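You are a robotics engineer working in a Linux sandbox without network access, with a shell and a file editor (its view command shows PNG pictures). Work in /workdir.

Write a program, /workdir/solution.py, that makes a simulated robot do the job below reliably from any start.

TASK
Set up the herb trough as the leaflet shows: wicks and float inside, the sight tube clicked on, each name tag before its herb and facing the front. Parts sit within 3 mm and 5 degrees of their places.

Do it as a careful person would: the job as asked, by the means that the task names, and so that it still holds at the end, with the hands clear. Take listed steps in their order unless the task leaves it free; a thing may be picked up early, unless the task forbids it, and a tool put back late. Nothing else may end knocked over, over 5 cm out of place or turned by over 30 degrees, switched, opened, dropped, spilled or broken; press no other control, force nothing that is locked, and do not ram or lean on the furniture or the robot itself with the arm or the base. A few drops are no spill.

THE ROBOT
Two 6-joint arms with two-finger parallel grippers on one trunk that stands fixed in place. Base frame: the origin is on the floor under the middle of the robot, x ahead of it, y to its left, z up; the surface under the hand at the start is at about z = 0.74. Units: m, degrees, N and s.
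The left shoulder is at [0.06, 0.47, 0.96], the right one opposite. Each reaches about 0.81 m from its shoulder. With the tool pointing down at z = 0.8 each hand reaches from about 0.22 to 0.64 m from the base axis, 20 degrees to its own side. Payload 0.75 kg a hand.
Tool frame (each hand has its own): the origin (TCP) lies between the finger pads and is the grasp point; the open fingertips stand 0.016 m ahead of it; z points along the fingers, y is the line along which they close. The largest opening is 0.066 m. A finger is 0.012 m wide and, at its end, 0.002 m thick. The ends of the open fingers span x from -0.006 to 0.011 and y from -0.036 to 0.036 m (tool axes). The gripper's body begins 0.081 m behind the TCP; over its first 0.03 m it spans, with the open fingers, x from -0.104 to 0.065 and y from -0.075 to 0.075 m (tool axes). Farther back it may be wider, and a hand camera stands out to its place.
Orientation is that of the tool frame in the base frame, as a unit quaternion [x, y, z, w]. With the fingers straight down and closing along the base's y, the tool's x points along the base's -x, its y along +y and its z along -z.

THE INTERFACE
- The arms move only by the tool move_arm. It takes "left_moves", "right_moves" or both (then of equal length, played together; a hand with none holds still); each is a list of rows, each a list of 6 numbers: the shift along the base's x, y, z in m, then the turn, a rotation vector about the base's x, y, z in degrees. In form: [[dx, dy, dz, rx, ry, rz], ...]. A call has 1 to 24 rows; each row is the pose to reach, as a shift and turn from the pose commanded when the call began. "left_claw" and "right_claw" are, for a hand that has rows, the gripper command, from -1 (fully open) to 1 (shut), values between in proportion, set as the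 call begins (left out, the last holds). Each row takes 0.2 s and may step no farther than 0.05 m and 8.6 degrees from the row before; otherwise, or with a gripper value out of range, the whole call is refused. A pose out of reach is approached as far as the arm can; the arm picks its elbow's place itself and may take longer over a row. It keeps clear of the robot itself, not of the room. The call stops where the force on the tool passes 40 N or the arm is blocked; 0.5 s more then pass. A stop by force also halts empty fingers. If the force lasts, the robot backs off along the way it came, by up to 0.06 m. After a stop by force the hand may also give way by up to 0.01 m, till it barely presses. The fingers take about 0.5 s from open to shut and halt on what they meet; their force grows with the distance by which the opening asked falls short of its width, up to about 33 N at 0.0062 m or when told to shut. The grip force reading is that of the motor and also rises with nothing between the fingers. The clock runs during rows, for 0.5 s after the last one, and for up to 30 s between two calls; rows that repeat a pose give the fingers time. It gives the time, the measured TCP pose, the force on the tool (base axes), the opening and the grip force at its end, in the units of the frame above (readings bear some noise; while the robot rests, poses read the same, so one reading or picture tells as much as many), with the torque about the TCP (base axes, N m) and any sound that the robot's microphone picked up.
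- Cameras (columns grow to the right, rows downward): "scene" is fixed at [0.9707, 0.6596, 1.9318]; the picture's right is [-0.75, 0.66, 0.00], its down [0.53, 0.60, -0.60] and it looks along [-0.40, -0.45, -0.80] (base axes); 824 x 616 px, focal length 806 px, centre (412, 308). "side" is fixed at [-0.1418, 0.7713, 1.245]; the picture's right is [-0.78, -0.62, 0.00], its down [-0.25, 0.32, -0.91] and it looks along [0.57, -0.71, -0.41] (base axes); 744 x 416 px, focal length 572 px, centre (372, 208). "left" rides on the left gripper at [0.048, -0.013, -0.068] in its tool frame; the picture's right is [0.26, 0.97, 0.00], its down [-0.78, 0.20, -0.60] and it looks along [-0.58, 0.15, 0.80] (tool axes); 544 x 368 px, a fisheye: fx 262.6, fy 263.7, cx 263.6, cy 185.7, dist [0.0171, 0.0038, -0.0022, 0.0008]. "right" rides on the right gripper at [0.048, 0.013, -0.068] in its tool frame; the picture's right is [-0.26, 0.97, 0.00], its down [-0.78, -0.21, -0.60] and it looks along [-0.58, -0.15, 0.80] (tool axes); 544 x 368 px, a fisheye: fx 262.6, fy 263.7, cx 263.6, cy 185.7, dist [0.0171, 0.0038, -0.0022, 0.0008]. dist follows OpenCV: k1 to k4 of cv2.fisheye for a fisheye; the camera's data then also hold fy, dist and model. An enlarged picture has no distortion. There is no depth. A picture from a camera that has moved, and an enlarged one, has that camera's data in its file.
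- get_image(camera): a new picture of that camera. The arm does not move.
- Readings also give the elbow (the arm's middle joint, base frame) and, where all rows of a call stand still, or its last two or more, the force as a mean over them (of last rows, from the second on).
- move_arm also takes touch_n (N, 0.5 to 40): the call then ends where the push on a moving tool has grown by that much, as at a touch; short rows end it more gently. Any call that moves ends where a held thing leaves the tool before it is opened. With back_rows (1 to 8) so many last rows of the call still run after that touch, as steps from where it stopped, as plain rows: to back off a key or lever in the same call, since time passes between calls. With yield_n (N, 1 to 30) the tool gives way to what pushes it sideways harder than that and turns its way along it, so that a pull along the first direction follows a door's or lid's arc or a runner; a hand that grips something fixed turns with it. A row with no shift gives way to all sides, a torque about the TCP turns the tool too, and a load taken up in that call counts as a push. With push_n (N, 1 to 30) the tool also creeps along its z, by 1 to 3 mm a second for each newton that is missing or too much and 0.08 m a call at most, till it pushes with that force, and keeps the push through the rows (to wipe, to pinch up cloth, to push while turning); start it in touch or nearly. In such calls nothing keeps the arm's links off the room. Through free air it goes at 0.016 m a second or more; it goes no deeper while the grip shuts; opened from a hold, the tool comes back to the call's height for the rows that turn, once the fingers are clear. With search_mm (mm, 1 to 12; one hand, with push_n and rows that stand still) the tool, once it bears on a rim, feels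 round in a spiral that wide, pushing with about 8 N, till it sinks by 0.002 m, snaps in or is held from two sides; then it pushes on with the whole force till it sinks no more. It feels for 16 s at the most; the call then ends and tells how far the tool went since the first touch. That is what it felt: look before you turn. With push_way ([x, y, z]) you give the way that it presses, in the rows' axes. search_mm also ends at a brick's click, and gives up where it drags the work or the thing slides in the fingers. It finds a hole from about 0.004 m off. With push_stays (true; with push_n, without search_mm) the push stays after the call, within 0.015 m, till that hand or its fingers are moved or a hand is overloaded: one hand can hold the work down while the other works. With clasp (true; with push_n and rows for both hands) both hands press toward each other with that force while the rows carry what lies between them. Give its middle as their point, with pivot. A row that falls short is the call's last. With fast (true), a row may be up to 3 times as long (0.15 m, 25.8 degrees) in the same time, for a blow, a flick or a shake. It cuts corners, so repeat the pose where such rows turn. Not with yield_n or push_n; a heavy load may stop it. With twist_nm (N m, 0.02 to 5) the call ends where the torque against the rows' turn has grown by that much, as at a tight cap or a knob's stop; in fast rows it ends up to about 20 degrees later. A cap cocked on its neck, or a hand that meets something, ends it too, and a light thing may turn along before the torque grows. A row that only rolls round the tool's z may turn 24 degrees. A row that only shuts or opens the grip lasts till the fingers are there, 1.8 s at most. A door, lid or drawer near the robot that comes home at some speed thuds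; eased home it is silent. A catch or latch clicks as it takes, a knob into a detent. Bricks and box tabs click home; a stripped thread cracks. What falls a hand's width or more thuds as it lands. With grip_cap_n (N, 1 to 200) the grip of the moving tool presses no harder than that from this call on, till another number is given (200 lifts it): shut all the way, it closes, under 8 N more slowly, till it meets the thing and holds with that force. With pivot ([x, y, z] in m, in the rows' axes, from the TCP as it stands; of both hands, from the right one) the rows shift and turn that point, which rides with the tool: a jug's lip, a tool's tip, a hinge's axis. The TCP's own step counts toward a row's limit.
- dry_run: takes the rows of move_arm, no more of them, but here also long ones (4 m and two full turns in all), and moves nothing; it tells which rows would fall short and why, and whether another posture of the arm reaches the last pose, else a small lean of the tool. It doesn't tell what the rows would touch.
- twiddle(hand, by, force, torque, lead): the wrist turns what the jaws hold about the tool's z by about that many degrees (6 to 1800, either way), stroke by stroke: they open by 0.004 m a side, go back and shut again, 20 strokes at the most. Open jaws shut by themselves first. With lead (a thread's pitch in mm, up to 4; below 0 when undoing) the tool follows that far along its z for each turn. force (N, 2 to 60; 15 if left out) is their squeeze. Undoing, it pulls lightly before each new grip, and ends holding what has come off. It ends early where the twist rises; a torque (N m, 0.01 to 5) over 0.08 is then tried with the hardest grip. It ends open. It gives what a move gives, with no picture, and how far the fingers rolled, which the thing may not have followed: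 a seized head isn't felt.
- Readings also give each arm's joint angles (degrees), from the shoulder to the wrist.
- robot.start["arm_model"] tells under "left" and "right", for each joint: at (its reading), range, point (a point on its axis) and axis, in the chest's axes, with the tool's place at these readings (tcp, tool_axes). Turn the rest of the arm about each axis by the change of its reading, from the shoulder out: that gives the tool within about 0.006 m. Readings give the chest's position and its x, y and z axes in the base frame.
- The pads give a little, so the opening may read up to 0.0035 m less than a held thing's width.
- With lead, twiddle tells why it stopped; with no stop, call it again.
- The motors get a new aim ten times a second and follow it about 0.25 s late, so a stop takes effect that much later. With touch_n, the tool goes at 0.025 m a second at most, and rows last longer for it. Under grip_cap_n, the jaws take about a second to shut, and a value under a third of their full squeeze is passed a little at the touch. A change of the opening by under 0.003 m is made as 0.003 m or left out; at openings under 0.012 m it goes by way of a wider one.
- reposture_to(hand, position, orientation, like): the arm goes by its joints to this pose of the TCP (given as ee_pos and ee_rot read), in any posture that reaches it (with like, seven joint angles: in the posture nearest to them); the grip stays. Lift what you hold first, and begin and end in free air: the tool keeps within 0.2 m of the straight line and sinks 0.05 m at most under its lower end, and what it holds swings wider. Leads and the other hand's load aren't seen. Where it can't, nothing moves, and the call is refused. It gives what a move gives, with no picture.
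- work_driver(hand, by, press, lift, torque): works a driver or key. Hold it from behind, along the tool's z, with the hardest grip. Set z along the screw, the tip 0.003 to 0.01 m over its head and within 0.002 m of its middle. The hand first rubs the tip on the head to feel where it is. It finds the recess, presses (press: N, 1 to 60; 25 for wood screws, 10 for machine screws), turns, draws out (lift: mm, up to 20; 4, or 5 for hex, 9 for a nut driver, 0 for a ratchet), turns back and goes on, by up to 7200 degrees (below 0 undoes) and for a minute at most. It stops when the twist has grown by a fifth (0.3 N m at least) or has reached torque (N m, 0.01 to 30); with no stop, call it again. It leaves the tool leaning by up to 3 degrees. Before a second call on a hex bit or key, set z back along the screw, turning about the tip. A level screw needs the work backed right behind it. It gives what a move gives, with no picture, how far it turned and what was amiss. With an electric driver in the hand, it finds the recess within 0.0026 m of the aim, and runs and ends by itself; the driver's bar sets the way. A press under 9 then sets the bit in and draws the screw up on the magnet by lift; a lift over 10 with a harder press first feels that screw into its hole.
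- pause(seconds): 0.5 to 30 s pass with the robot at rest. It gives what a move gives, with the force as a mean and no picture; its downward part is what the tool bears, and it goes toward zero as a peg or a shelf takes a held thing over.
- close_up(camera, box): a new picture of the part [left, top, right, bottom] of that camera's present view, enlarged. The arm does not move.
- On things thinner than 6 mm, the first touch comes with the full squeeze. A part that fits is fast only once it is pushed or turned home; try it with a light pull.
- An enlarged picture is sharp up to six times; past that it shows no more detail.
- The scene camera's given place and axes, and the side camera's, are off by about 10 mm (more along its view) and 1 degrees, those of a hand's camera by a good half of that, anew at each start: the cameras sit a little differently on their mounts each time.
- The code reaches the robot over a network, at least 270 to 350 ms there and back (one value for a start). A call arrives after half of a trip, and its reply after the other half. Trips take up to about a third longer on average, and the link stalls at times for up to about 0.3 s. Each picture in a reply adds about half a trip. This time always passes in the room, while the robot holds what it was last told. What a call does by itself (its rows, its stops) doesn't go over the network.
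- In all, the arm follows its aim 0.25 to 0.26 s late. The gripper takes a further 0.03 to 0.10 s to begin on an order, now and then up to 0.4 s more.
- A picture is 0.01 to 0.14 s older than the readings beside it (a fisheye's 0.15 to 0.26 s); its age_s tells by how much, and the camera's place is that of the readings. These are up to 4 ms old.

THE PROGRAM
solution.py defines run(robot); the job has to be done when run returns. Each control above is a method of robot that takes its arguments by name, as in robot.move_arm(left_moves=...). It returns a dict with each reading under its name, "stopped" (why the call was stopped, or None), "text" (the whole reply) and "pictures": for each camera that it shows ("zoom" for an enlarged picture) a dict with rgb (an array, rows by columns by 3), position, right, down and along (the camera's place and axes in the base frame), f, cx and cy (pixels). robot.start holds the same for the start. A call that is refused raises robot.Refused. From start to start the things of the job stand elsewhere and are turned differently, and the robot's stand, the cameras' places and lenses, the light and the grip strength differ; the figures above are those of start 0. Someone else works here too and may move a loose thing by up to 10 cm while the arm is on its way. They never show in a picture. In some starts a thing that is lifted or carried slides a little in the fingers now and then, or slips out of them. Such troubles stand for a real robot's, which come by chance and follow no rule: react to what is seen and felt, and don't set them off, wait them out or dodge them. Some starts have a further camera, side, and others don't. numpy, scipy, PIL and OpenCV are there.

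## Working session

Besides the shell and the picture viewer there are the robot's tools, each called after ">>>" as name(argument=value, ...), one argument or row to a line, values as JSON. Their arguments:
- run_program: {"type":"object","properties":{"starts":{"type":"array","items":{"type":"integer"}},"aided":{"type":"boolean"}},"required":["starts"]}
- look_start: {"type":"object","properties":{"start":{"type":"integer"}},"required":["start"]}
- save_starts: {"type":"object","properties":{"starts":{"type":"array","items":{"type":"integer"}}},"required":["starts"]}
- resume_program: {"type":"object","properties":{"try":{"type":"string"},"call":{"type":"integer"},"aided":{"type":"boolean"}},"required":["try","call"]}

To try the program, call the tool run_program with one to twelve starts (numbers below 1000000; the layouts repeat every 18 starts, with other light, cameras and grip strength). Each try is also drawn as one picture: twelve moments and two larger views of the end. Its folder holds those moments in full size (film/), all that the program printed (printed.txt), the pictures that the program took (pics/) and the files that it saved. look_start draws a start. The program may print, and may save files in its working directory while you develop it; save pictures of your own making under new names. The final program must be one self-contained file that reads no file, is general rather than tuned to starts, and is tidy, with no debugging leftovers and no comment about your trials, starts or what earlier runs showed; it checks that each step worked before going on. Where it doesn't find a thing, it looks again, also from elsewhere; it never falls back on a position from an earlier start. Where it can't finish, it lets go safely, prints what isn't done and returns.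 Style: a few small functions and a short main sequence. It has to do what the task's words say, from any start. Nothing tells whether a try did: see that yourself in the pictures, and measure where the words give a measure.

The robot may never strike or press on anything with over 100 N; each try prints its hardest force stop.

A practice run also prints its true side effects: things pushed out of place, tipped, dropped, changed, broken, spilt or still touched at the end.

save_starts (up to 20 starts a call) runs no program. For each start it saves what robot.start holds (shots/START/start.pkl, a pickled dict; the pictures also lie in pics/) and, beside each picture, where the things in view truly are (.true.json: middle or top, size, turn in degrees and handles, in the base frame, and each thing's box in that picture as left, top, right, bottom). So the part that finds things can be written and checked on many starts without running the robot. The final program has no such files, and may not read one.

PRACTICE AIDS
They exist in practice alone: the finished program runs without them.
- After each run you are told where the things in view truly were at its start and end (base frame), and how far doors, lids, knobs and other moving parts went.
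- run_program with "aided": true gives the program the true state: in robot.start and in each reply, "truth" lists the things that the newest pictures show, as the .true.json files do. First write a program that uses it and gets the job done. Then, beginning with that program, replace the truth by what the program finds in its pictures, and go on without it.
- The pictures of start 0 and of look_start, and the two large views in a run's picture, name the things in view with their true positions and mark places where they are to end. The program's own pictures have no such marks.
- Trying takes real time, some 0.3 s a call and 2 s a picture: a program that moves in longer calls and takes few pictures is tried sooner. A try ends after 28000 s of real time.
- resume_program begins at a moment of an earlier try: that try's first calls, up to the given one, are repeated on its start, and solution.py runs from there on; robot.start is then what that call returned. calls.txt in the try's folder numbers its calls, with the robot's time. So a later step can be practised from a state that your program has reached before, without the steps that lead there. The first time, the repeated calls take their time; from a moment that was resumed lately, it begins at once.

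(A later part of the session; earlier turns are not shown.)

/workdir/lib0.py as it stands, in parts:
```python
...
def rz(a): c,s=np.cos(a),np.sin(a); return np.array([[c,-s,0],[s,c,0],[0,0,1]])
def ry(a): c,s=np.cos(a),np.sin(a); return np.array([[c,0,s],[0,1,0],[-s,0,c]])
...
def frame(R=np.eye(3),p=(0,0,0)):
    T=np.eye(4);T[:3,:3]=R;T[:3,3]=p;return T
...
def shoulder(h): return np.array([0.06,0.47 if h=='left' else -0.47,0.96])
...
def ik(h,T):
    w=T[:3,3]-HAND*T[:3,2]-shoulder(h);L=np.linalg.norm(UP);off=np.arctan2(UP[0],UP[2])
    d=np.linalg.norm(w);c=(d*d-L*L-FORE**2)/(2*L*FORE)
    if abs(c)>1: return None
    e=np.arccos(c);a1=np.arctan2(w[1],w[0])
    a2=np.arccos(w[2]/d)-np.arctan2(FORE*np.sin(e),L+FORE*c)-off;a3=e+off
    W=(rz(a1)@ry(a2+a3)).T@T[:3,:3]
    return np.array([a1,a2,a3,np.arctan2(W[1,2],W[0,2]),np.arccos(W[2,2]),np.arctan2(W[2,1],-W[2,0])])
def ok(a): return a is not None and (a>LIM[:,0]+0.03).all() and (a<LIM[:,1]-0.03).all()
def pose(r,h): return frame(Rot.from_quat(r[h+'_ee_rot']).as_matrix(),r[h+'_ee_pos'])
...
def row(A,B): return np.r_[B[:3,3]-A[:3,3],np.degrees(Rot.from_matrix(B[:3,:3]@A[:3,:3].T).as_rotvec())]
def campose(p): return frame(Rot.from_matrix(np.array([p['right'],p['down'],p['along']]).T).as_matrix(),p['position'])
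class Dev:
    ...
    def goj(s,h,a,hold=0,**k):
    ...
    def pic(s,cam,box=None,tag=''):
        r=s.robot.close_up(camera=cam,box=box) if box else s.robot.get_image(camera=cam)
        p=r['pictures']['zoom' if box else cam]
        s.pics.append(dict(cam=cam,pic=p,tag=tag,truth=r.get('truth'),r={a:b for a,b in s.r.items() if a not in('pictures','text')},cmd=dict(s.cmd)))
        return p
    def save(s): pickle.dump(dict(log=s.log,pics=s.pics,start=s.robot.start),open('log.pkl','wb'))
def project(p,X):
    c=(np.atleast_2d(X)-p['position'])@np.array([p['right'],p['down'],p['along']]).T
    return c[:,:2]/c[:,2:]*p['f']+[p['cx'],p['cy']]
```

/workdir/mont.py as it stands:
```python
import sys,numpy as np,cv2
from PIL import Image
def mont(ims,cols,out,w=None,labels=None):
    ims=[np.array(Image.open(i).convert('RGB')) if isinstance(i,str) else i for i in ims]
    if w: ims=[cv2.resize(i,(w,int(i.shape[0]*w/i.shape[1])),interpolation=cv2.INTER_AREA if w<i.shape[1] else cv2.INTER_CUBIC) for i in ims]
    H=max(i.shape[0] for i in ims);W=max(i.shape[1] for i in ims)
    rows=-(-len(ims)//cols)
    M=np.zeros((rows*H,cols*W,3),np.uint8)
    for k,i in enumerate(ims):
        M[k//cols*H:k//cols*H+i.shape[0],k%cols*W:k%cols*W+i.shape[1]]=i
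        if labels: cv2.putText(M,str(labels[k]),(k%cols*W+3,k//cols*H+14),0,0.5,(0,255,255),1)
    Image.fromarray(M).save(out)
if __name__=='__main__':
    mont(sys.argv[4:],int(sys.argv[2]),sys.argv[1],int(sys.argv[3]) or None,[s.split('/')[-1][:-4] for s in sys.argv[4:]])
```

>>> run_program(
  starts=[16],
)

```text
start 16: the program ran to its end; ended at 74 s after 32 calls; force stops 0; side effects: none; picture: runs/004_start16/film.png
truly, at the start (base frame, m): herb trough middle [0.549, -0.054, 0.777], turned -95.0 degrees; trough deck middle [0.505, 0.305, 0.768], turned 0.0 degrees; basil pot middle [0.432, -0.123, 0.769], turned -174.0 degrees; basil name tag middle [0.626, -0.306, 0.769], turned -90.0 degrees; wick stick middle [0.425, 0.046, 0.761], turned 2.0 degrees; chives pot middle [0.461, -0.586, 0.797], turned 76.0 degrees; chives name tag middle [0.521, -0.306, 0.769], turned -90.0 degrees; wick stick middle [0.379, 0.068, 0.761], turned -114.0 degrees; sage pot middle [0.577, -0.373, 0.806], turned 98.0 degrees; sage name tag middle [0.416, -0.305, 0.769], turned -90.0 degrees; wick stick middle [0.583, 0.427, 0.761], turned -9.0 degrees; gauge float middle [0.543, 0.177, 0.793], turned -152.0 degrees; sight tube middle [0.625, 0.175, 0.774], turned 90.0 degrees; herb pot board middle [0.52, -0.366, 0.752], turned -90.0 degrees; trough deck board middle [0.505, 0.25, 0.752], turned -90.0 degrees
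truly, at the end (base frame, m): herb trough middle [0.549, -0.054, 0.777], turned -95.0 degrees; trough deck middle [0.505, 0.305, 0.768], turned 0.0 degrees; basil pot middle [0.432, -0.123, 0.769], turned -174.0 degrees; basil name tag middle [0.626, -0.306, 0.769], turned -90.0 degrees; wick stick middle [0.425, 0.046, 0.761], turned 2.0 degrees; chives pot middle [0.461, -0.586, 0.797], turned 76.0 degrees; chives name tag middle [0.521, -0.306, 0.769], turned -90.0 degrees; wick stick middle [0.379, 0.068, 0.761], turned -114.0 degrees; sage pot middle [0.577, -0.373, 0.806], turned 98.0 degrees; sage name tag middle [0.416, -0.305, 0.769], turned -90.0 degrees; wick stick middle [0.583, 0.427, 0.761], turned -9.0 degrees; gauge float middle [0.543, 0.177, 0.793], turned -152.0 degrees; sight tube middle [0.625, 0.175, 0.774], turned 90.0 degrees; herb pot board middle [0.52, -0.366, 0.752], turned -90.0 degrees; red sock middle [0.508, 0.475, 0.759], its own corners (two of the hem, then the upper outer ends) [[0.585, 0.487, 0.747], [0.481, 0.494, 0.741], [0.499, 0.462, 0.741], [0.496, 0.416, 0.743]], the middle of its top edge [0.533, 0.489, 0.797], 34% lying open; trough deck board middle [0.505, 0.25, 0.752], turned -90.0 degrees
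[ -41.   28.   82. -106.   52.  115.] True
[ -41.   28.   82. -106.   52.  160.] True
[ -41.   28.   82. -106.   52. -155.] True
[ -41.   28.   82. -106.   52. -110.] True
[  41.   28.   82.  106.   52. -115.] True
[  41.   28.   82.  106.   52. -160.] True
[ 41.  28.  82. 106.  52. 155.] True
[ 41.  28.  82. 106.  52. 110.] True
```

```bash
cd /workdir; cat > an2.py <<'E'
from lib0 import *
import cv2
from mont import mont
L=pickle.load(open('runs/004_start16/log.pkl','rb'))
ims=[]
for k in (0,2,3,7):
    e=L['pics'][k];h='left' if k<5 else 'right';T=pose(e['r'],h);p=e['pic']
    ax=0 if abs(T[2,0])<0.5 else 1
    # rectify on the tool plane, 2.5 px per mm
    zz,aa=np.meshgrid(np.arange(-0.24,0.04,0.0004),np.arange(0.14,-0.14,-0.0004))
    X=T[:3,3]+zz[...,None]*T[:3,2]+aa[...,None]*T[:3,ax]
    u=project(p,X.reshape(-1,3)).reshape(zz.shape+(2,)).astype(np.float32)
    im=cv2.remap(p['rgb'],u[...,0],u[...,1],cv2.INTER_CUBIC)
    im=(255*(im/255.)**0.55).astype(np.uint8)
    for z in range(-240,40,20):
        c=int((z+240)*2.5);cv2.putText(im,str(z),(c-12,12),0,0.35,(0,0,255))
        for a in range(-120,140,20):
            r=int((140-a)*2.5);cv2.circle(im,(c,r),1,(255,0,0) if a and z else (0,255,0),-1)
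            if z==-240: cv2.putText(im,'xy'[ax]+str(a),(0,r),0,0.35,(0,0,255))
    ims.append(im)
mont(ims,2,'v/a.png')
E
python3 an2.py
```

```text
(no output)
```

View /workdir/v/a.png

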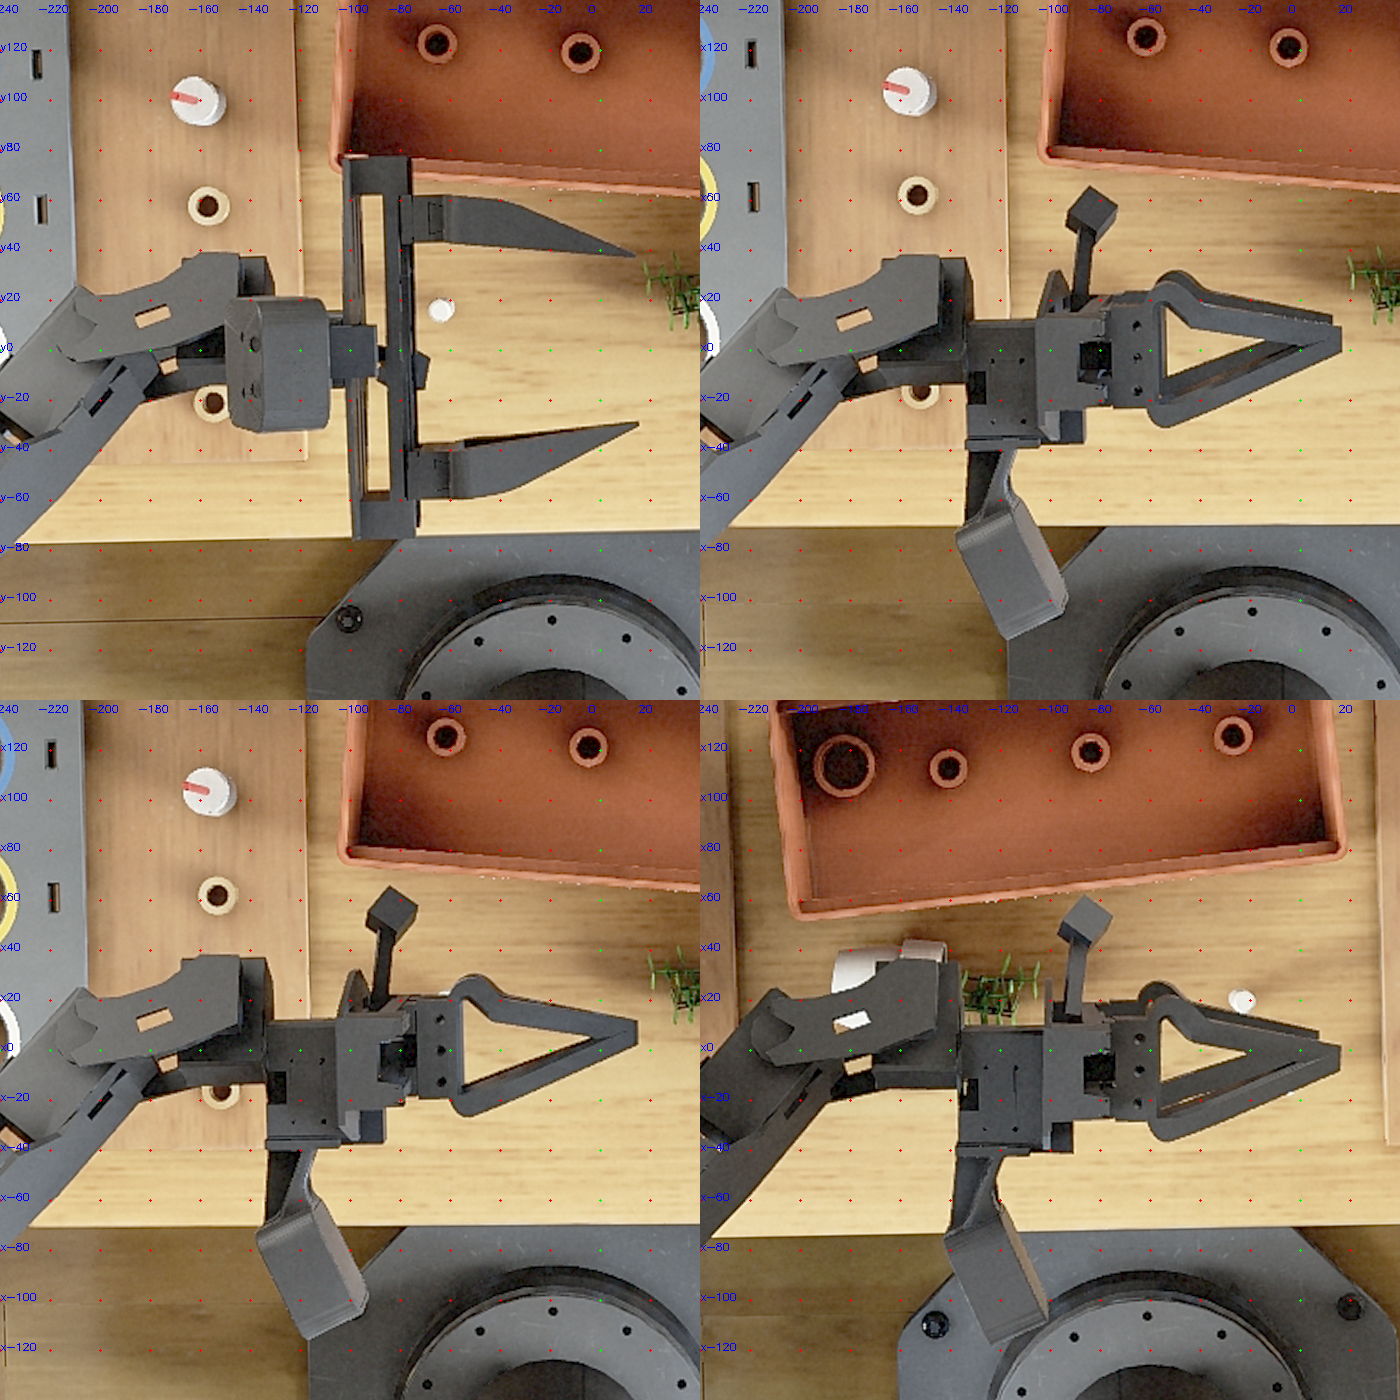

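```bash
cd /workdir; cat > solution.py <<'E'
import sys; sys.path.insert(0,'/workdir')
from lib0 import *
def fishpx(p,c):
    r=np.hypot(c[0],c[1]);th=np.arctan2(r,c[2]);k=p['dist']
    td=th*(1+k[0]*th**2+k[1]*th**4+k[2]*th**6+k[3]*th**8)
    return np.array([p['f']*td*c[0]/r+p['cx'],p['fy']*td*c[1]/r+p['cy']])
def run(robot):
    D=Dev(robot);rng=np.random.default_rng(int(robot.start['left_ee_pos'][1]*1e4))
    tr={}
    for t in robot.start['truth']: tr.setdefault(t['name'],[]).append(np.array(t['centre']))
    def look(h,name,dist,half,k=0,az0=None):
        X=tr[name][min(k,len(tr[name])-1)]
        for it in range(2000):
            rad=np.arctan2(*(X-shoulder(h))[1::-1])
            az=rad+rng.uniform(-1.4,1.4) if az0 is None else az0;th=np.radians(rng.uniform(-15,40))
            R=rz(az)@ry(np.pi-th)@rz(rng.uniform(-.3,.3))
            d=np.array([-np.sin(0.33),0.1*(1 if h=='left' else -1),np.cos(0.33)])
            T=frame(R,X-R@(d*dist+D.mount[h][:3,3]))
            a=ik(h,T)
            if ok(a) and a[2]>0.5 and a[4]>0.4 and T[2,3]>0.875 and abs(T[1,3])<0.47 and 0.27<T[0,3]<tr['herb trough'][0][0]+0.06: break
        else: print('none',h,name);return
        D.goj(h,a,2,**{h+'_claw':-1})
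        c=np.linalg.inv(pose(D.r,h)@D.mount[h])@np.r_[X,1]
        u=fishpx(robot.start['pictures'][h],c)
        for hf in half:
            b=[max(0,int(u[0]-hf)),max(0,int(u[1]-hf)),min(544,int(u[0]+hf)),min(368,int(u[1]+hf))]
            D.pic(h,b,name)
    park={h:ik(h,frame(ry(np.pi),(0.33,0.42*s,1.05))) for h,s in(('left',1),('right',-1))}
    D.goj('right',park['right'])
    for h in('left','right'):
        if h=='left':
            for i in range(7): look(h,'herb trough',rng.uniform(.2,.34),[170])
            for i in range(8): look(h,'trough deck',rng.uniform(.2,.34),[170])
            for n,k in(('gauge float',0),('sight tube',0),('wick stick',0),('wick stick',1),('wick stick',2)): look(h,n,0.22,[180,60],k)
        else:
            for i in range(10): look(h,'herb trough',rng.uniform(.2,.34),[170])
            for n in('basil pot','sage pot','chives pot','basil name tag','sage name tag','chives name tag'): look(h,n,0.22,[180,70])
        for c in(-1,0,0.7):
            D.goj(h,ik(h,D.cmd[h]),4,**{h+'_claw':c});D.pic(h,[150,70,390,240] if c<0 else [200,90,340,190],'fingers')
        D.goj(h,park[h],2,**{h+'_claw':-1})
    for cam in('scene','side'):
        sp=D.pic(cam)
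        for n,hf in(('herb trough',130),('trough deck',130)):
            u=project(sp,tr[n][0])[0];H,W=sp['rgb'].shape[:2];hf=hf if cam=='scene' else 80
            try: D.pic(cam,[max(0,int(u[0]-hf)),max(0,int(u[1]-hf*.7)),min(W,int(u[0]+hf)),min(H,int(u[1]+hf*.7))],n)
            except robot.Refused as e: print(e)
    try: print({k:v for k,v in D.pic('left',[200,-60,340,80],'out').items() if k!='rgb'})
    except robot.Refused as e: print(e)
    D.save()
E
```

```text
(no output)
```

>>> run_program(
  starts=[1,5,8,10,16,17],
  aided=true,
)

```text
start 1: the program ran to its end; ended at 162 s after 107 calls; force stops 0; side effects: none; picture: runs/005_start1/film.png
truly, at the start (base frame, m): herb trough middle [0.443, -0.023, 0.777], turned -88.0 degrees; trough deck middle [0.423, 0.386, 0.768], turned 7.0 degrees; basil pot middle [0.484, -0.477, 0.797], turned 83.0 degrees; basil name tag middle [0.51, -0.26, 0.769], turned -90.0 degrees; wick stick middle [0.346, 0.103, 0.761], turned 147.0 degrees; chives pot middle [0.324, -0.124, 0.797], turned -17.0 degrees; chives name tag middle [0.405, -0.26, 0.769], turned -90.0 degrees; wick stick middle [0.355, 0.166, 0.746], turned -7.0 degrees; sage pot middle [0.371, -0.485, 0.797], turned -162.0 degrees; sage name tag middle [0.3, -0.26, 0.769], turned -90.0 degrees; wick stick middle [0.308, 0.279, 0.77], turned 18.0 degrees; gauge float middle [0.468, 0.239, 0.793], turned 91.0 degrees; sight tube middle [0.547, 0.233, 0.774], turned 145.0 degrees; herb pot board middle [0.405, -0.32, 0.752], turned -90.0 degrees; serviette middle [0.663, -0.339, 0.76], its own corners [[0.592, -0.375, 0.751], [0.619, -0.269, 0.758], [0.621, -0.286, 0.757], [0.737, -0.435, 0.741]], 25% lying open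; trough deck board middle [0.417, 0.313, 0.752], turned -89.0 degrees
truly, at the end (base frame, m): herb trough middle [0.443, -0.023, 0.777], turned -88.0 degrees; trough deck middle [0.423, 0.386, 0.768], turned 7.0 degrees; basil pot middle [0.484, -0.477, 0.797], turned 83.0 degrees; basil name tag middle [0.51, -0.26, 0.769], turned -90.0 degrees; wick stick middle [0.346, 0.103, 0.761], turned 147.0 degrees; chives pot middle [0.324, -0.123, 0.797], turned -15.0 degrees; chives name tag middle [0.405, -0.26, 0.769], turned -90.0 degrees; wick stick middle [0.355, 0.166, 0.746], turned -7.0 degrees; sage pot middle [0.371, -0.485, 0.797], turned -162.0 degrees; sage name tag middle [0.3, -0.26, 0.769], turned -90.0 degrees; wick stick middle [0.308, 0.279, 0.77], turned 18.0 degrees; gauge float middle [0.468, 0.239, 0.793], turned 91.0 degrees; sight tube middle [0.547, 0.233, 0.774], turned 145.0 degrees; red sock middle [0.408, 0.525, 0.759], its own corners (two of the hem, then the upper outer ends) [[0.485, 0.537, 0.747], [0.381, 0.544, 0.741], [0.399, 0.512, 0.741], [0.396, 0.466, 0.743]], the middle of its top edge [0.433, 0.539, 0.797], 34% lying open; herb pot board middle [0.405, -0.32, 0.752], turned -90.0 degrees; trough deck board middle [0.417, 0.313, 0.752], turned -89.0 degrees
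-60 is not a number from 0 to 368

start 5: the program ran to its end; ended at 146 s after 99 calls; force stops 0; side effects: none; picture: runs/005_start5/film.png
truly, at the start (base frame, m): herb trough middle [0.54, -0.004, 0.777], turned -87.0 degrees; trough deck middle [0.483, 0.358, 0.768], turned 1.0 degrees; basil pot middle [0.696, -0.068, 0.769], turned -18.0 degrees; basil name tag middle [0.611, -0.255, 0.769], turned -86.0 degrees; wick stick middle [0.35, 0.074, 0.761], turned -71.0 degrees; chives pot middle [0.385, -0.098, 0.797], turned -85.0 degrees; chives name tag middle [0.506, -0.262, 0.769], turned -86.0 degrees; wick stick middle [0.506, 0.192, 0.77], turned 66.0 degrees; sage pot middle [0.661, -0.568, 0.769], turned -173.0 degrees; sage name tag middle [0.401, -0.269, 0.769], turned -86.0 degrees; wick stick middle [0.373, 0.142, 0.761], turned 145.0 degrees; gauge float middle [0.534, 0.229, 0.793], turned 91.0 degrees; sight tube middle [0.604, 0.23, 0.774], turned 91.0 degrees; trough deck board middle [0.483, 0.303, 0.752], turned -89.0 degrees; herb pot board middle [0.51, -0.322, 0.752], turned -86.0 degrees
truly, at the end (base frame, m): herb trough middle [0.54, -0.004, 0.777], turned -87.0 degrees; trough deck middle [0.483, 0.358, 0.768], turned 1.0 degrees; basil pot middle [0.696, -0.068, 0.769], turned -18.0 degrees; basil name tag middle [0.611, -0.255, 0.769], turned -86.0 degrees; wick stick middle [0.35, 0.074, 0.761], turned -71.0 degrees; chives pot middle [0.385, -0.098, 0.797], turned -85.0 degrees; chives name tag middle [0.506, -0.262, 0.769], turned -86.0 degrees; wick stick middle [0.506, 0.192, 0.77], turned 66.0 degrees; sage pot middle [0.661, -0.568, 0.769], turned -173.0 degrees; sage name tag middle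 [0.401, -0.269, 0.769], turned -86.0 degrees; wick stick middle [0.373, 0.142, 0.761], turned 145.0 degrees; gauge float middle [0.534, 0.229, 0.793], turned 91.0 degrees; sight tube middle [0.604, 0.23, 0.774], turned 91.0 degrees; red sock middle [0.508, 0.525, 0.759], its own corners (two of the hem, then the upper outer ends) [[0.585, 0.537, 0.747], [0.481, 0.544, 0.741], [0.499, 0.512, 0.741], [0.496, 0.466, 0.743]], the middle of its top edge [0.533, 0.539, 0.797], 34% lying open; trough deck board middle [0.483, 0.303, 0.752], turned -89.0 degrees; herb pot board middle [0.51, -0.322, 0.752], turned -86.0 degrees
none right basil pot
none right sage pot
-60 is not a number from 0 to 368

start 8: the program ran to its end; ended at 157 s after 105 calls; force stops 0; side effects: none; picture: runs/005_start8/film.png
truly, at the start (base frame, m): herb trough middle [0.444, -0.053, 0.777], turned -90.0 degrees; trough deck middle [0.405, 0.305, 0.768], turned 0.0 degrees; basil pot middle [0.481, -0.474, 0.806], turned 0.0 degrees; basil name tag middle [0.508, -0.326, 0.769], turned -94.0 degrees; wick stick middle [0.289, -0.089, 0.761], turned -27.0 degrees; chives pot middle [0.347, -0.356, 0.806], turned -93.0 degrees; chives name tag middle [0.403, -0.318, 0.769], turned -94.0 degrees; wick stick middle [0.57, 0.061, 0.761], turned 111.0 degrees; sage pot middle [0.305, -0.545, 0.797], turned 74.0 degrees; sage name tag middle [0.299, -0.311, 0.769], turned -94.0 degrees; wick stick middle [0.304, -0.045, 0.761], turned 25.0 degrees; gauge float middle [0.455, 0.175, 0.793], turned 90.0 degrees; sight tube middle [0.512, 0.183, 0.774], turned -85.0 degrees; herb pot board middle [0.399, -0.378, 0.752], turned -94.0 degrees; trough deck board middle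 [0.405, 0.25, 0.752], turned -90.0 degrees; herb trough leaflet middle [0.705, -0.045, 0.873], turned -90.0 degrees
truly, at the end (base frame, m): herb trough middle [0.444, -0.053, 0.777], turned -90.0 degrees; trough deck middle [0.405, 0.305, 0.768], turned 0.0 degrees; basil pot middle [0.481, -0.474, 0.806], turned 0.0 degrees; basil name tag middle [0.508, -0.326, 0.769], turned -94.0 degrees; wick stick middle [0.289, -0.089, 0.761], turned -27.0 degrees; chives pot middle [0.347, -0.356, 0.806], turned -93.0 degrees; chives name tag middle [0.403, -0.318, 0.769], turned -94.0 degrees; wick stick middle [0.57, 0.061, 0.761], turned 111.0 degrees; sage pot middle [0.305, -0.545, 0.797], turned 74.0 degrees; sage name tag middle [0.299, -0.311, 0.769], turned -94.0 degrees; wick stick middle [0.304, -0.045, 0.761], turned 25.0 degrees; gauge float middle [0.455, 0.175, 0.793], turned 90.0 degrees; sight tube middle [0.512, 0.183, 0.774], turned -85.0 degrees; red sock middle [0.408, 0.475, 0.759], its own corners (two of the hem, then the upper outer ends) [[0.485, 0.487, 0.747], [0.381, 0.494, 0.741], [0.399, 0.462, 0.741], [0.396, 0.416, 0.743]], the middle of its top edge [0.433, 0.489, 0.797], 34% lying open; herb pot board middle [0.399, -0.378, 0.752], turned -94.0 degrees; trough deck board middle [0.405, 0.25, 0.752], turned -90.0 degrees
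-60 is not a number from 0 to 368

start 10: the program ran to its end; ended at 152 s after 105 calls; force stops 0; side effects: none; picture: runs/005_start10/film.png
truly, at the start (base frame, m): herb trough middle [0.488, -0.008, 0.777], turned -89.0 degrees; trough deck middle [0.431, 0.391, 0.768], turned 177.0 degrees; basil pot middle [0.597, -0.287, 0.806], turned -94.0 degrees; basil name tag middle [0.552, -0.28, 0.769], turned -95.0 degrees; wick stick middle [0.343, 0.068, 0.761], turned -27.0 degrees; chives pot middle [0.437, -0.485, 0.797], turned -138.0 degrees; chives name tag middle [0.447, -0.271, 0.769], turned -95.0 degrees; wick stick middle [0.579, 0.049, 0.761], turned -125.0 degrees; sage pot middle [0.309, -0.398, 0.806], turned 9.0 degrees; sage name tag middle [0.342, -0.262, 0.769], turned -95.0 degrees; wick stick middle [0.34, 0.103, 0.761], turned -135.0 degrees; gauge float middle [0.505, 0.225, 0.793], turned 90.0 degrees; sight tube middle [0.575, 0.225, 0.774], turned 90.0 degrees; herb pot board middle [0.442, -0.33, 0.752], turned -95.0 degrees; trough deck board middle [0.455, 0.3, 0.752], turned -90.0 degrees
truly, at the end (base frame, m): herb trough middle [0.488, -0.008, 0.777], turned -89.0 degrees; trough deck middle [0.431, 0.391, 0.768], turned 177.0 degrees; basil pot middle [0.597, -0.287, 0.806], turned -94.0 degrees; basil name tag middle [0.552, -0.28, 0.769], turned -95.0 degrees; wick stick middle [0.343, 0.068, 0.761], turned -27.0 degrees; chives pot middle [0.437, -0.485, 0.797], turned -138.0 degrees; chives name tag middle [0.447, -0.271, 0.769], turned -95.0 degrees; wick stick middle [0.579, 0.049, 0.761], turned -125.0 degrees; sage pot middle [0.309, -0.398, 0.806], turned 9.0 degrees; sage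 name tag middle [0.342, -0.262, 0.769], turned -95.0 degrees; wick stick middle [0.34, 0.103, 0.761], turned -135.0 degrees; gauge float middle [0.505, 0.225, 0.793], turned 90.0 degrees; sight tube middle [0.575, 0.225, 0.774], turned 90.0 degrees; herb pot board middle [0.442, -0.33, 0.752], turned -95.0 degrees; red sock middle [0.458, 0.525, 0.759], its own corners (two of the hem, then the upper outer ends) [[0.535, 0.537, 0.747], [0.431, 0.544, 0.741], [0.449, 0.512, 0.741], [0.446, 0.466, 0.743]], the middle of its top edge [0.483, 0.539, 0.797], 34% lying open; trough deck board middle [0.455, 0.3, 0.752], turned -90.0 degrees
-60 is not a number from 0 to 368

start 16: the program ran to its end; ended at 151 s after 102 calls; force stops 0; side effects: none; picture: runs/005_start16/film.png
truly, at the start (base frame, m): herb trough middle [0.549, -0.054, 0.777], turned -95.0 degrees; trough deck middle [0.505, 0.305, 0.768], turned 0.0 degrees; basil pot middle [0.432, -0.123, 0.769], turned -174.0 degrees; basil name tag middle [0.626, -0.306, 0.769], turned -90.0 degrees; wick stick middle [0.425, 0.046, 0.761], turned 2.0 degrees; chives pot middle [0.461, -0.586, 0.797], turned 76.0 degrees; chives name tag middle [0.521, -0.306, 0.769], turned -90.0 degrees; wick stick middle [0.379, 0.068, 0.761], turned -114.0 degrees; sage pot middle [0.577, -0.373, 0.806], turned 98.0 degrees; sage name tag middle [0.416, -0.305, 0.769], turned -90.0 degrees; wick stick middle [0.583, 0.427, 0.761], turned -9.0 degrees; gauge float middle [0.543, 0.177, 0.793], turned -152.0 degrees; sight tube middle [0.625, 0.175, 0.774], turned 90.0 degrees; herb pot board middle [0.52, -0.366, 0.752], turned -90.0 degrees; trough deck board middle [0.505, 0.25, 0.752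], turned -90.0 degrees
truly, at the end (base frame, m): herb trough middle [0.549, -0.054, 0.777], turned -95.0 degrees; trough deck middle [0.505, 0.305, 0.768], turned 0.0 degrees; basil pot middle [0.432, -0.123, 0.769], turned -174.0 degrees; basil name tag middle [0.626, -0.306, 0.769], turned -90.0 degrees; wick stick middle [0.425, 0.046, 0.761], turned 2.0 degrees; chives pot middle [0.461, -0.586, 0.797], turned 76.0 degrees; chives name tag middle [0.521, -0.306, 0.769], turned -90.0 degrees; wick stick middle [0.379, 0.068, 0.761], turned -114.0 degrees; sage pot middle [0.577, -0.374, 0.806], turned 96.0 degrees; sage name tag middle [0.416, -0.305, 0.769], turned -90.0 degrees; wick stick middle [0.583, 0.427, 0.761], turned -9.0 degrees; gauge float middle [0.543, 0.177, 0.793], turned -152.0 degrees; sight tube middle [0.625, 0.175, 0.774], turned 90.0 degrees; red sock middle [0.508, 0.475, 0.759], its own corners (two of the hem, then the upper outer ends) [[0.585, 0.487, 0.747], [0.481, 0.494, 0.741], [0.499, 0.462, 0.741], [0.496, 0.416, 0.743]], the middle of its top edge [0.533, 0.489, 0.797], 34% lying open; herb pot board middle [0.52, -0.366, 0.752], turned -90.0 degrees; trough deck board middle [0.505, 0.25, 0.752], turned -90.0 degrees
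none right chives pot
-60 is not a number from 0 to 368

start 17: the program ran to its end; ended at 151 s after 104 calls; force stops 0; side effects: none; picture: runs/005_start17/film.png
truly, at the start (base frame, m): herb trough middle [0.536, -0.013, 0.777], turned -97.0 degrees; trough deck middle [0.497, 0.363, 0.768], turned -3.0 degrees; basil pot middle [0.618, -0.388, 0.806], turned 172.0 degrees; basil name tag middle [0.603, -0.279, 0.769], turned -92.0 degrees; wick stick middle [0.622, 0.159, 0.751], turned 164.0 degrees; chives pot middle [0.697, -0.482, 0.797], turned 57.0 degrees; chives name tag middle [0.498, -0.275, 0.769], turned -92.0 degrees; wick stick middle [0.357, 0.103, 0.761], turned -85.0 degrees; sage pot middle [0.406, -0.573, 0.769], turned -178.0 degrees; sage name tag middle [0.393, -0.27, 0.769], turned -92.0 degrees; wick stick middle [0.367, 0.014, 0.761], turned 106.0 degrees; gauge float middle [0.545, 0.213, 0.793], turned 50.0 degrees; sight tube middle [0.594, 0.219, 0.774], turned 120.0 degrees; herb pot board middle [0.496, -0.335, 0.752], turned -92.0 degrees; trough deck board middle [0.494, 0.308, 0.752], turned -93.0 degrees
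truly, at the end (base frame, m): herb trough middle [0.536, -0.013, 0.777], turned -97.0 degrees; trough deck middle [0.497, 0.363, 0.768], turned -3.0 degrees; basil pot middle [0.618, -0.388, 0.806], turned 172.0 degrees; basil name tag middle [0.603, -0.279, 0.769], turned -92.0 degrees; wick stick middle [0.622, 0.159, 0.751], turned 164.0 degrees; chives pot middle [0.697, -0.482, 0.797], turned 57.0 degrees; chives name tag middle [0.498, -0.275, 0.769], turned -92.0 degrees; wick stick middle [0.357, 0.103, 0.761], turned -85.0 degrees; sage pot middle [0.406, -0.573, 0.769], turned -178.0 degrees; sage name tag middle [0.393, -0.27, 0.769], turned -92.0 degrees; wick stick middle [0.367, 0.014, 0.761], turned 106.0 degrees; gauge float middle [0.545, 0.213, 0.793], turned 50.0 degrees; sight tube middle [0.594, 0.219, 0.774], turned 120.0 degrees; herb pot board middle [0.496, -0.335, 0.752], turned -92.0 degrees; red sock middle [0.508, 0.525, 0.759], its own corners (two of the hem, then the upper outer ends) [[0.585, 0.537, 0.747], [0.481, 0.544, 0.741], [0.499, 0.512, 0.741], [0.496, 0.466, 0.743]], the middle of its top edge [0.533, 0.539, 0.797], 34% lying open; trough deck board middle [0.494, 0.308, 0.752], turned -93.0 degrees
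none right sage pot
-60 is not a number from 0 to 368
```

```bash
cd /workdir; du -sh runs; df -h . | tail -1; python3 -c "
import pickle
from mont import mont
L=pickle.load(open('runs/005_start5/log.pkl','rb'))
P=L['pics'];print(len(P))
ks=[0,2,4,7,9,15,16,18,20,25,27,35,36,38,40,42,44,46,51,52]
mont([P[k]['pic']['rgb'] for k in ks],5,'v/a.png',380,[f'{k} {P[k][\"tag\"]} {P[k][\"pic\"][\"f\"]}' for k in ks])
"
```

```text
575M	runs
/dev/vda        252G  2.1G   80G   3% /
55
```

View /workdir/v/a.png

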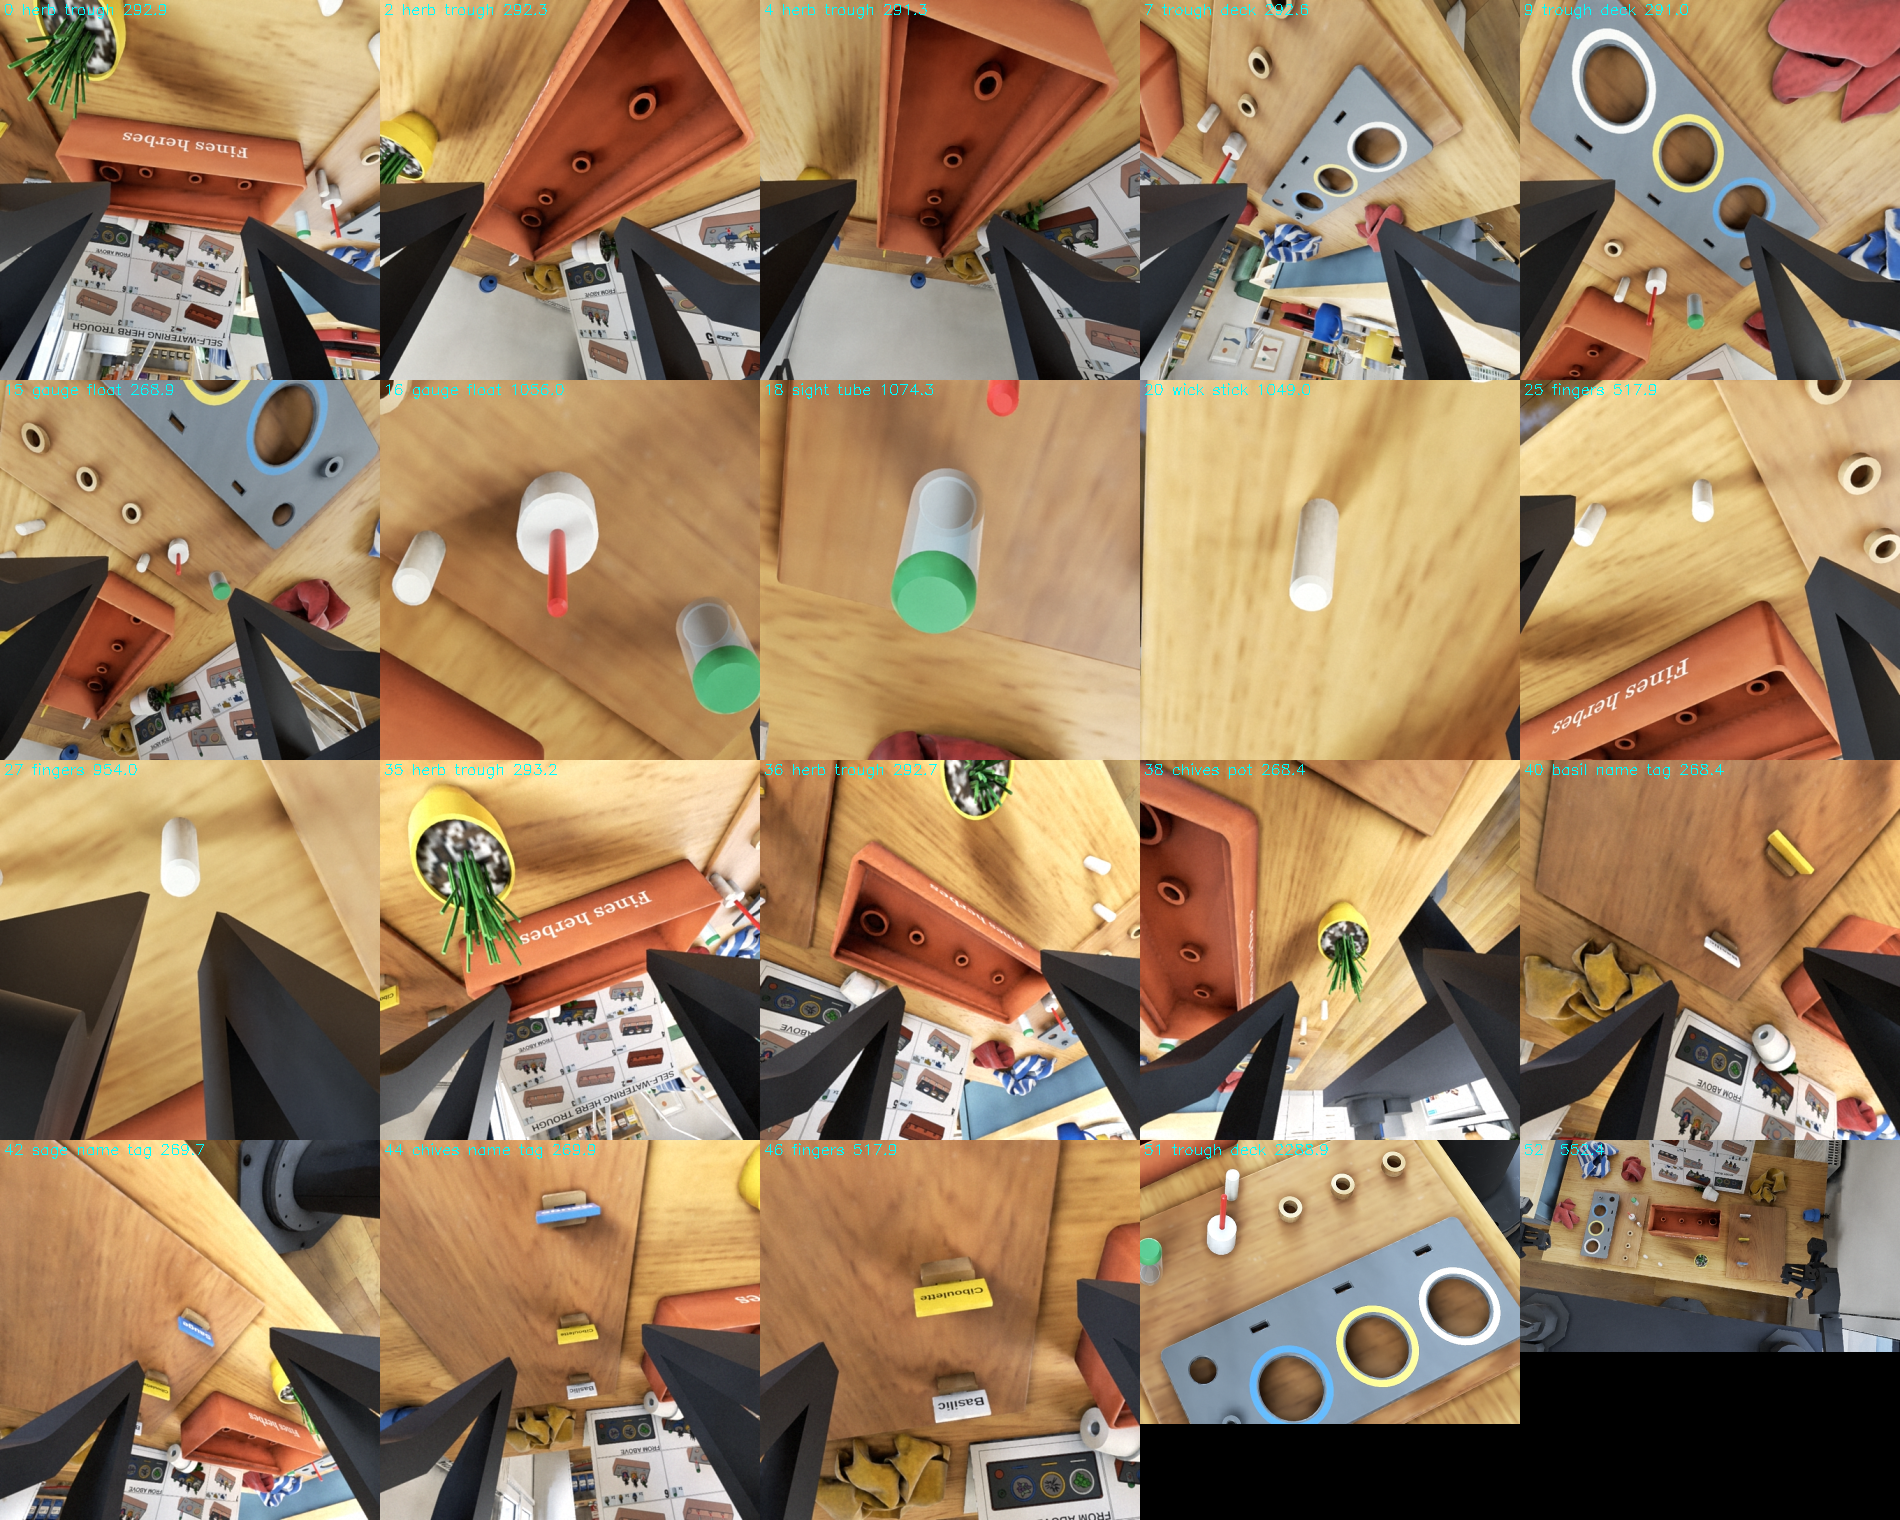

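```bash
cd /workdir; cat > sfm.py <<'E'
import sys,cv2
from lib0 import *
from scipy.optimize import least_squares
from scipy.sparse import lil_matrix
cv2.setNumThreads(1)
s=sys.argv[1]
L=pickle.load(open(f'runs/005_start{s}/log.pkl','rb'))
P=[(i,e) for i,e in enumerate(L['pics']) if e['cam'] in('left','right') and e['pic']['f']<400]
sift=cv2.SIFT_create(2500,contrastThreshold=0.008,edgeThreshold=12)
F=[]
res=0.0008
for i,e in P:
    p=e['pic'];c=p['position']
    xs=np.arange(max(0.2,c[0]-.35),min(0.8,c[0]+.4),res);ys=np.arange(max(-.62,c[1]-.4),min(.58,c[1]+.4),res)
    X,Y=np.meshgrid(xs,ys);W=np.stack([X,Y,X*0+0.745],-1).reshape(-1,3)
    u=project(p,W);u[(W-c)@p['along']<0.03]=-9
    u=u.reshape(X.shape+(2,)).astype(np.float32)
    im=cv2.remap(p['rgb'],u[...,0],u[...,1],cv2.INTER_LINEAR)
    H,Wd=p['rgb'].shape[:2];m0=np.ones((H,Wd),np.uint8)*255
    vv=(np.arange(H)[:,None]-p['cy'])/p['f']
    rgb=p['rgb'].astype(int);dark=((rgb.max(2)-rgb.min(2))<28)&(rgb.max(2)<125)&(vv>-0.42)
    m0[cv2.morphologyEx(dark.astype(np.uint8),cv2.MORPH_OPEN,np.ones((5,5)))>0]=0
    m=cv2.erode(cv2.remap(cv2.erode(m0,np.ones((13,13))),u[...,0],u[...,1],cv2.INTER_NEAREST),np.ones((9,9)))
    g=cv2.cvtColor(im,cv2.COLOR_RGB2GRAY)
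    kp=sift.detect(g,m);seen=set();k2=[]
    for k in kp:
        if k.pt not in seen and k.size<14: seen.add(k.pt);k.angle=0;k2.append(k)
    kp,d=sift.compute(g,k2)
    w=np.array([[xs[0]+k.pt[0]*res-res/4,ys[0]+k.pt[1]*res-res/4,0.745] for k in kp])
    F.append((w,(project(p,w)-[p['cx']-.5,p['cy']-.5])/p['f'],np.sqrt(d/d.sum(1,keepdims=True))))
par={}
def find(a):
    while par.setdefault(a,a)!=a: a=par[a]
    return a
for a in range(len(P)):
    for b in range(a):
        Dm=2-2*F[a][2]@F[b][2].T
        Dm[(np.abs(F[a][0][:,None,0]-F[b][0][None,:,0])>0.06)|(np.abs(F[a][0][:,None,1]-F[b][0][None,:,1])>0.06)]=9
        j=Dm.argmin(1);two=np.partition(Dm,1,axis=1)[:,:2]
        i=np.nonzero((two[:,0]<0.55*two[:,1])&(two[:,0]<0.12)&(Dm.argmin(0)[j]==np.arange(len(j))))[0];j=j[i]
        if len(i)<15: continue
        E,m=cv2.findEssentialMat(F[a][1][i],F[b][1][j],np.eye(3),cv2.RANSAC,0.999,0.8/290)
        if m is None or m.sum()<15: continue
        for x,y in zip(i[m[:,0]>0],j[m[:,0]>0]): par[find((a,x))]=find((b,y))
tr={}
for k in list(par): tr.setdefault(find(k),[]).append(k)
tr=[t for t in tr.values() if len(t)>=3 and len({a for a,_ in t})==len(t)]
X=np.array([np.mean([F[a][0][x] for a,x in t],0) for t in tr])
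ci=np.array([a for t in tr for a,x in t]);pi=np.array([n for n,t in enumerate(tr) for _ in t]);uv=np.array([F[a][1][x] for t in tr for a,x in t])
C0=np.array([campose(e['pic']) for i,e in P]);C=C0.copy();n=len(P)
def hat(v): z=np.zeros(len(v));return np.stack([z,-v[:,2],v[:,1],v[:,2],z,-v[:,0],-v[:,1],v[:,0],z],1).reshape(-1,3,3)
for it in range(40):
    Rt=C[ci,:3,:3].transpose(0,2,1);d=X[pi]-C[ci,:3,3];c=np.einsum('nij,nj->ni',Rt,d)
    r=(uv-c[:,:2]/c[:,2:])*290;sc=max(0.5,10*0.7**it);w=1/(1+(r**2).sum(1)/sc**2)**2 if it>8 else 1/(1+(r**2).sum(1)/sc**2)
    Jp=np.zeros((len(c),2,3));Jp[:,0,0]=Jp[:,1,1]=1/c[:,2];Jp[:,:,2]=-c[:,:2]/c[:,2:]**2
    JX=290*Jp@Rt;JC=np.concatenate([-JX,JX@hat(d)],2)
    V=np.tile(np.eye(3)*1.,(len(X),1,1));np.add.at(V,pi,w[:,None,None]*JX.transpose(0,2,1)@JX)
    U=np.tile(np.diag([30,30,30,1,1,1.]),(n,1,1));gC=np.array([U[0]@(row(C[k],C0[k])*[1,1,1,*[np.pi/180]*3]) for k in range(n)])
    np.add.at(U,ci,w[:,None,None]*JC.transpose(0,2,1)@JC)
    gX=np.zeros_like(X);np.add.at(gX,pi,np.einsum('n,nij,ni->nj',w,JX,r));np.add.at(gC,ci,np.einsum('n,nij,ni->nj',w,JC,r))
    if it<6: V[:,2,2]+=1e5;gX[:,2]+=1e5*(0.745-X[:,2])
    Wm=np.zeros((len(X),n,6,3));Wm[pi,ci]=w[:,None,None]*JC.transpose(0,2,1)@JX;Wm=Wm.reshape(len(X),6*n,3)
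    Vi=np.linalg.inv(V);WV=Wm@Vi
    from scipy.linalg import block_diag
    S=block_diag(*U)-np.tensordot(WV,Wm,([0,2],[0,2]))
    dC=np.linalg.solve(S,gC.ravel()-np.einsum('pij,pj->i',WV,gX))
    X+=np.einsum('pij,pj->pi',Vi,gX-np.einsum('pij,i->pj',Wm,dC));dC=dC.reshape(n,6)
    C[:,:3,3]+=dC[:,:3];C[:,:3,:3]=Rot.from_rotvec(dC[:,3:]).as_matrix()@C[:,:3,:3]
g=(r**2).sum(1)<1
cnt=np.bincount(ci[g],minlength=n)
print(s,len(X),'inl',g.mean().round(2),'rms',np.sqrt((r[g]**2).mean()).round(2),cnt)
pickle.dump(dict(idx=[i for i,e in P],C=C,C0=C0,X=X,cnt=cnt,pc=np.bincount(pi[g],minlength=len(X)),ci=ci[g],pi=pi[g],uv=uv[g],hand=[e['cam'] for i,e in P],r=[e['r'] for i,e in P],cmd=[e['cmd'] for i,e in P]),open(f'data/sfm{s}.pkl','wb'))
E
export OMP_NUM_THREADS=1; time (for s in 1 5 8; do python3 sfm.py $s; done & for s in 10 16 17; do python3 sfm.py $s; done; wait)
```

```text
10 2000 inl 0.87 rms 0.24 [254 389 333 185 292 291 172 233 388 301 129 207 310 443 345 194 131 436
   0 239 308 415 346 301 156 271 436 302 185 262   2  72  52  69 215 191]
1 1091 inl 0.02 rms 0.03 [ 0  3 18  9  0  0  0  3  0  0  4  4  0  1  0  3  2  2 11  1  1  3  4  1
  1  1  7  0  3  5  0  0  5  0  4  6]
16 1109 inl 0.72 rms 0.24 [ 74 233  93  18 129  44 153  53 102 131 264 249 144 155 196 111  36 182
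 240  34  99  73  44  61  49  56  15 133  79  82  79   0   0  40   0]
5 1665 inl 0.8 rms 0.24 [220 297 201 241 109  91 114 173 420 247 279 214 302 302 284 206  89 198
 218 218  89 229  78 161 170 136  61  93 214  42 148  27  51  78]
17 1320 inl 0.82 rms 0.25 [114 310 288 231 341 307 310  63 232 225  96 142  58 121 191  38  25  52
 290 258 192 253 264 151 188 133 257  44 256 159   4   0   6  44  89]
8 2218 inl 0.88 rms 0.23 [211 469 470 407 499 254 506 504 297 256 512 328  53 444 123 276 131 553
  28 431 264 341 220 313 348 460 362 189 191 280  30  37 104 125 173  49]
real	1m0.066s
user	1m40.364s
sys	0m3.030s
```

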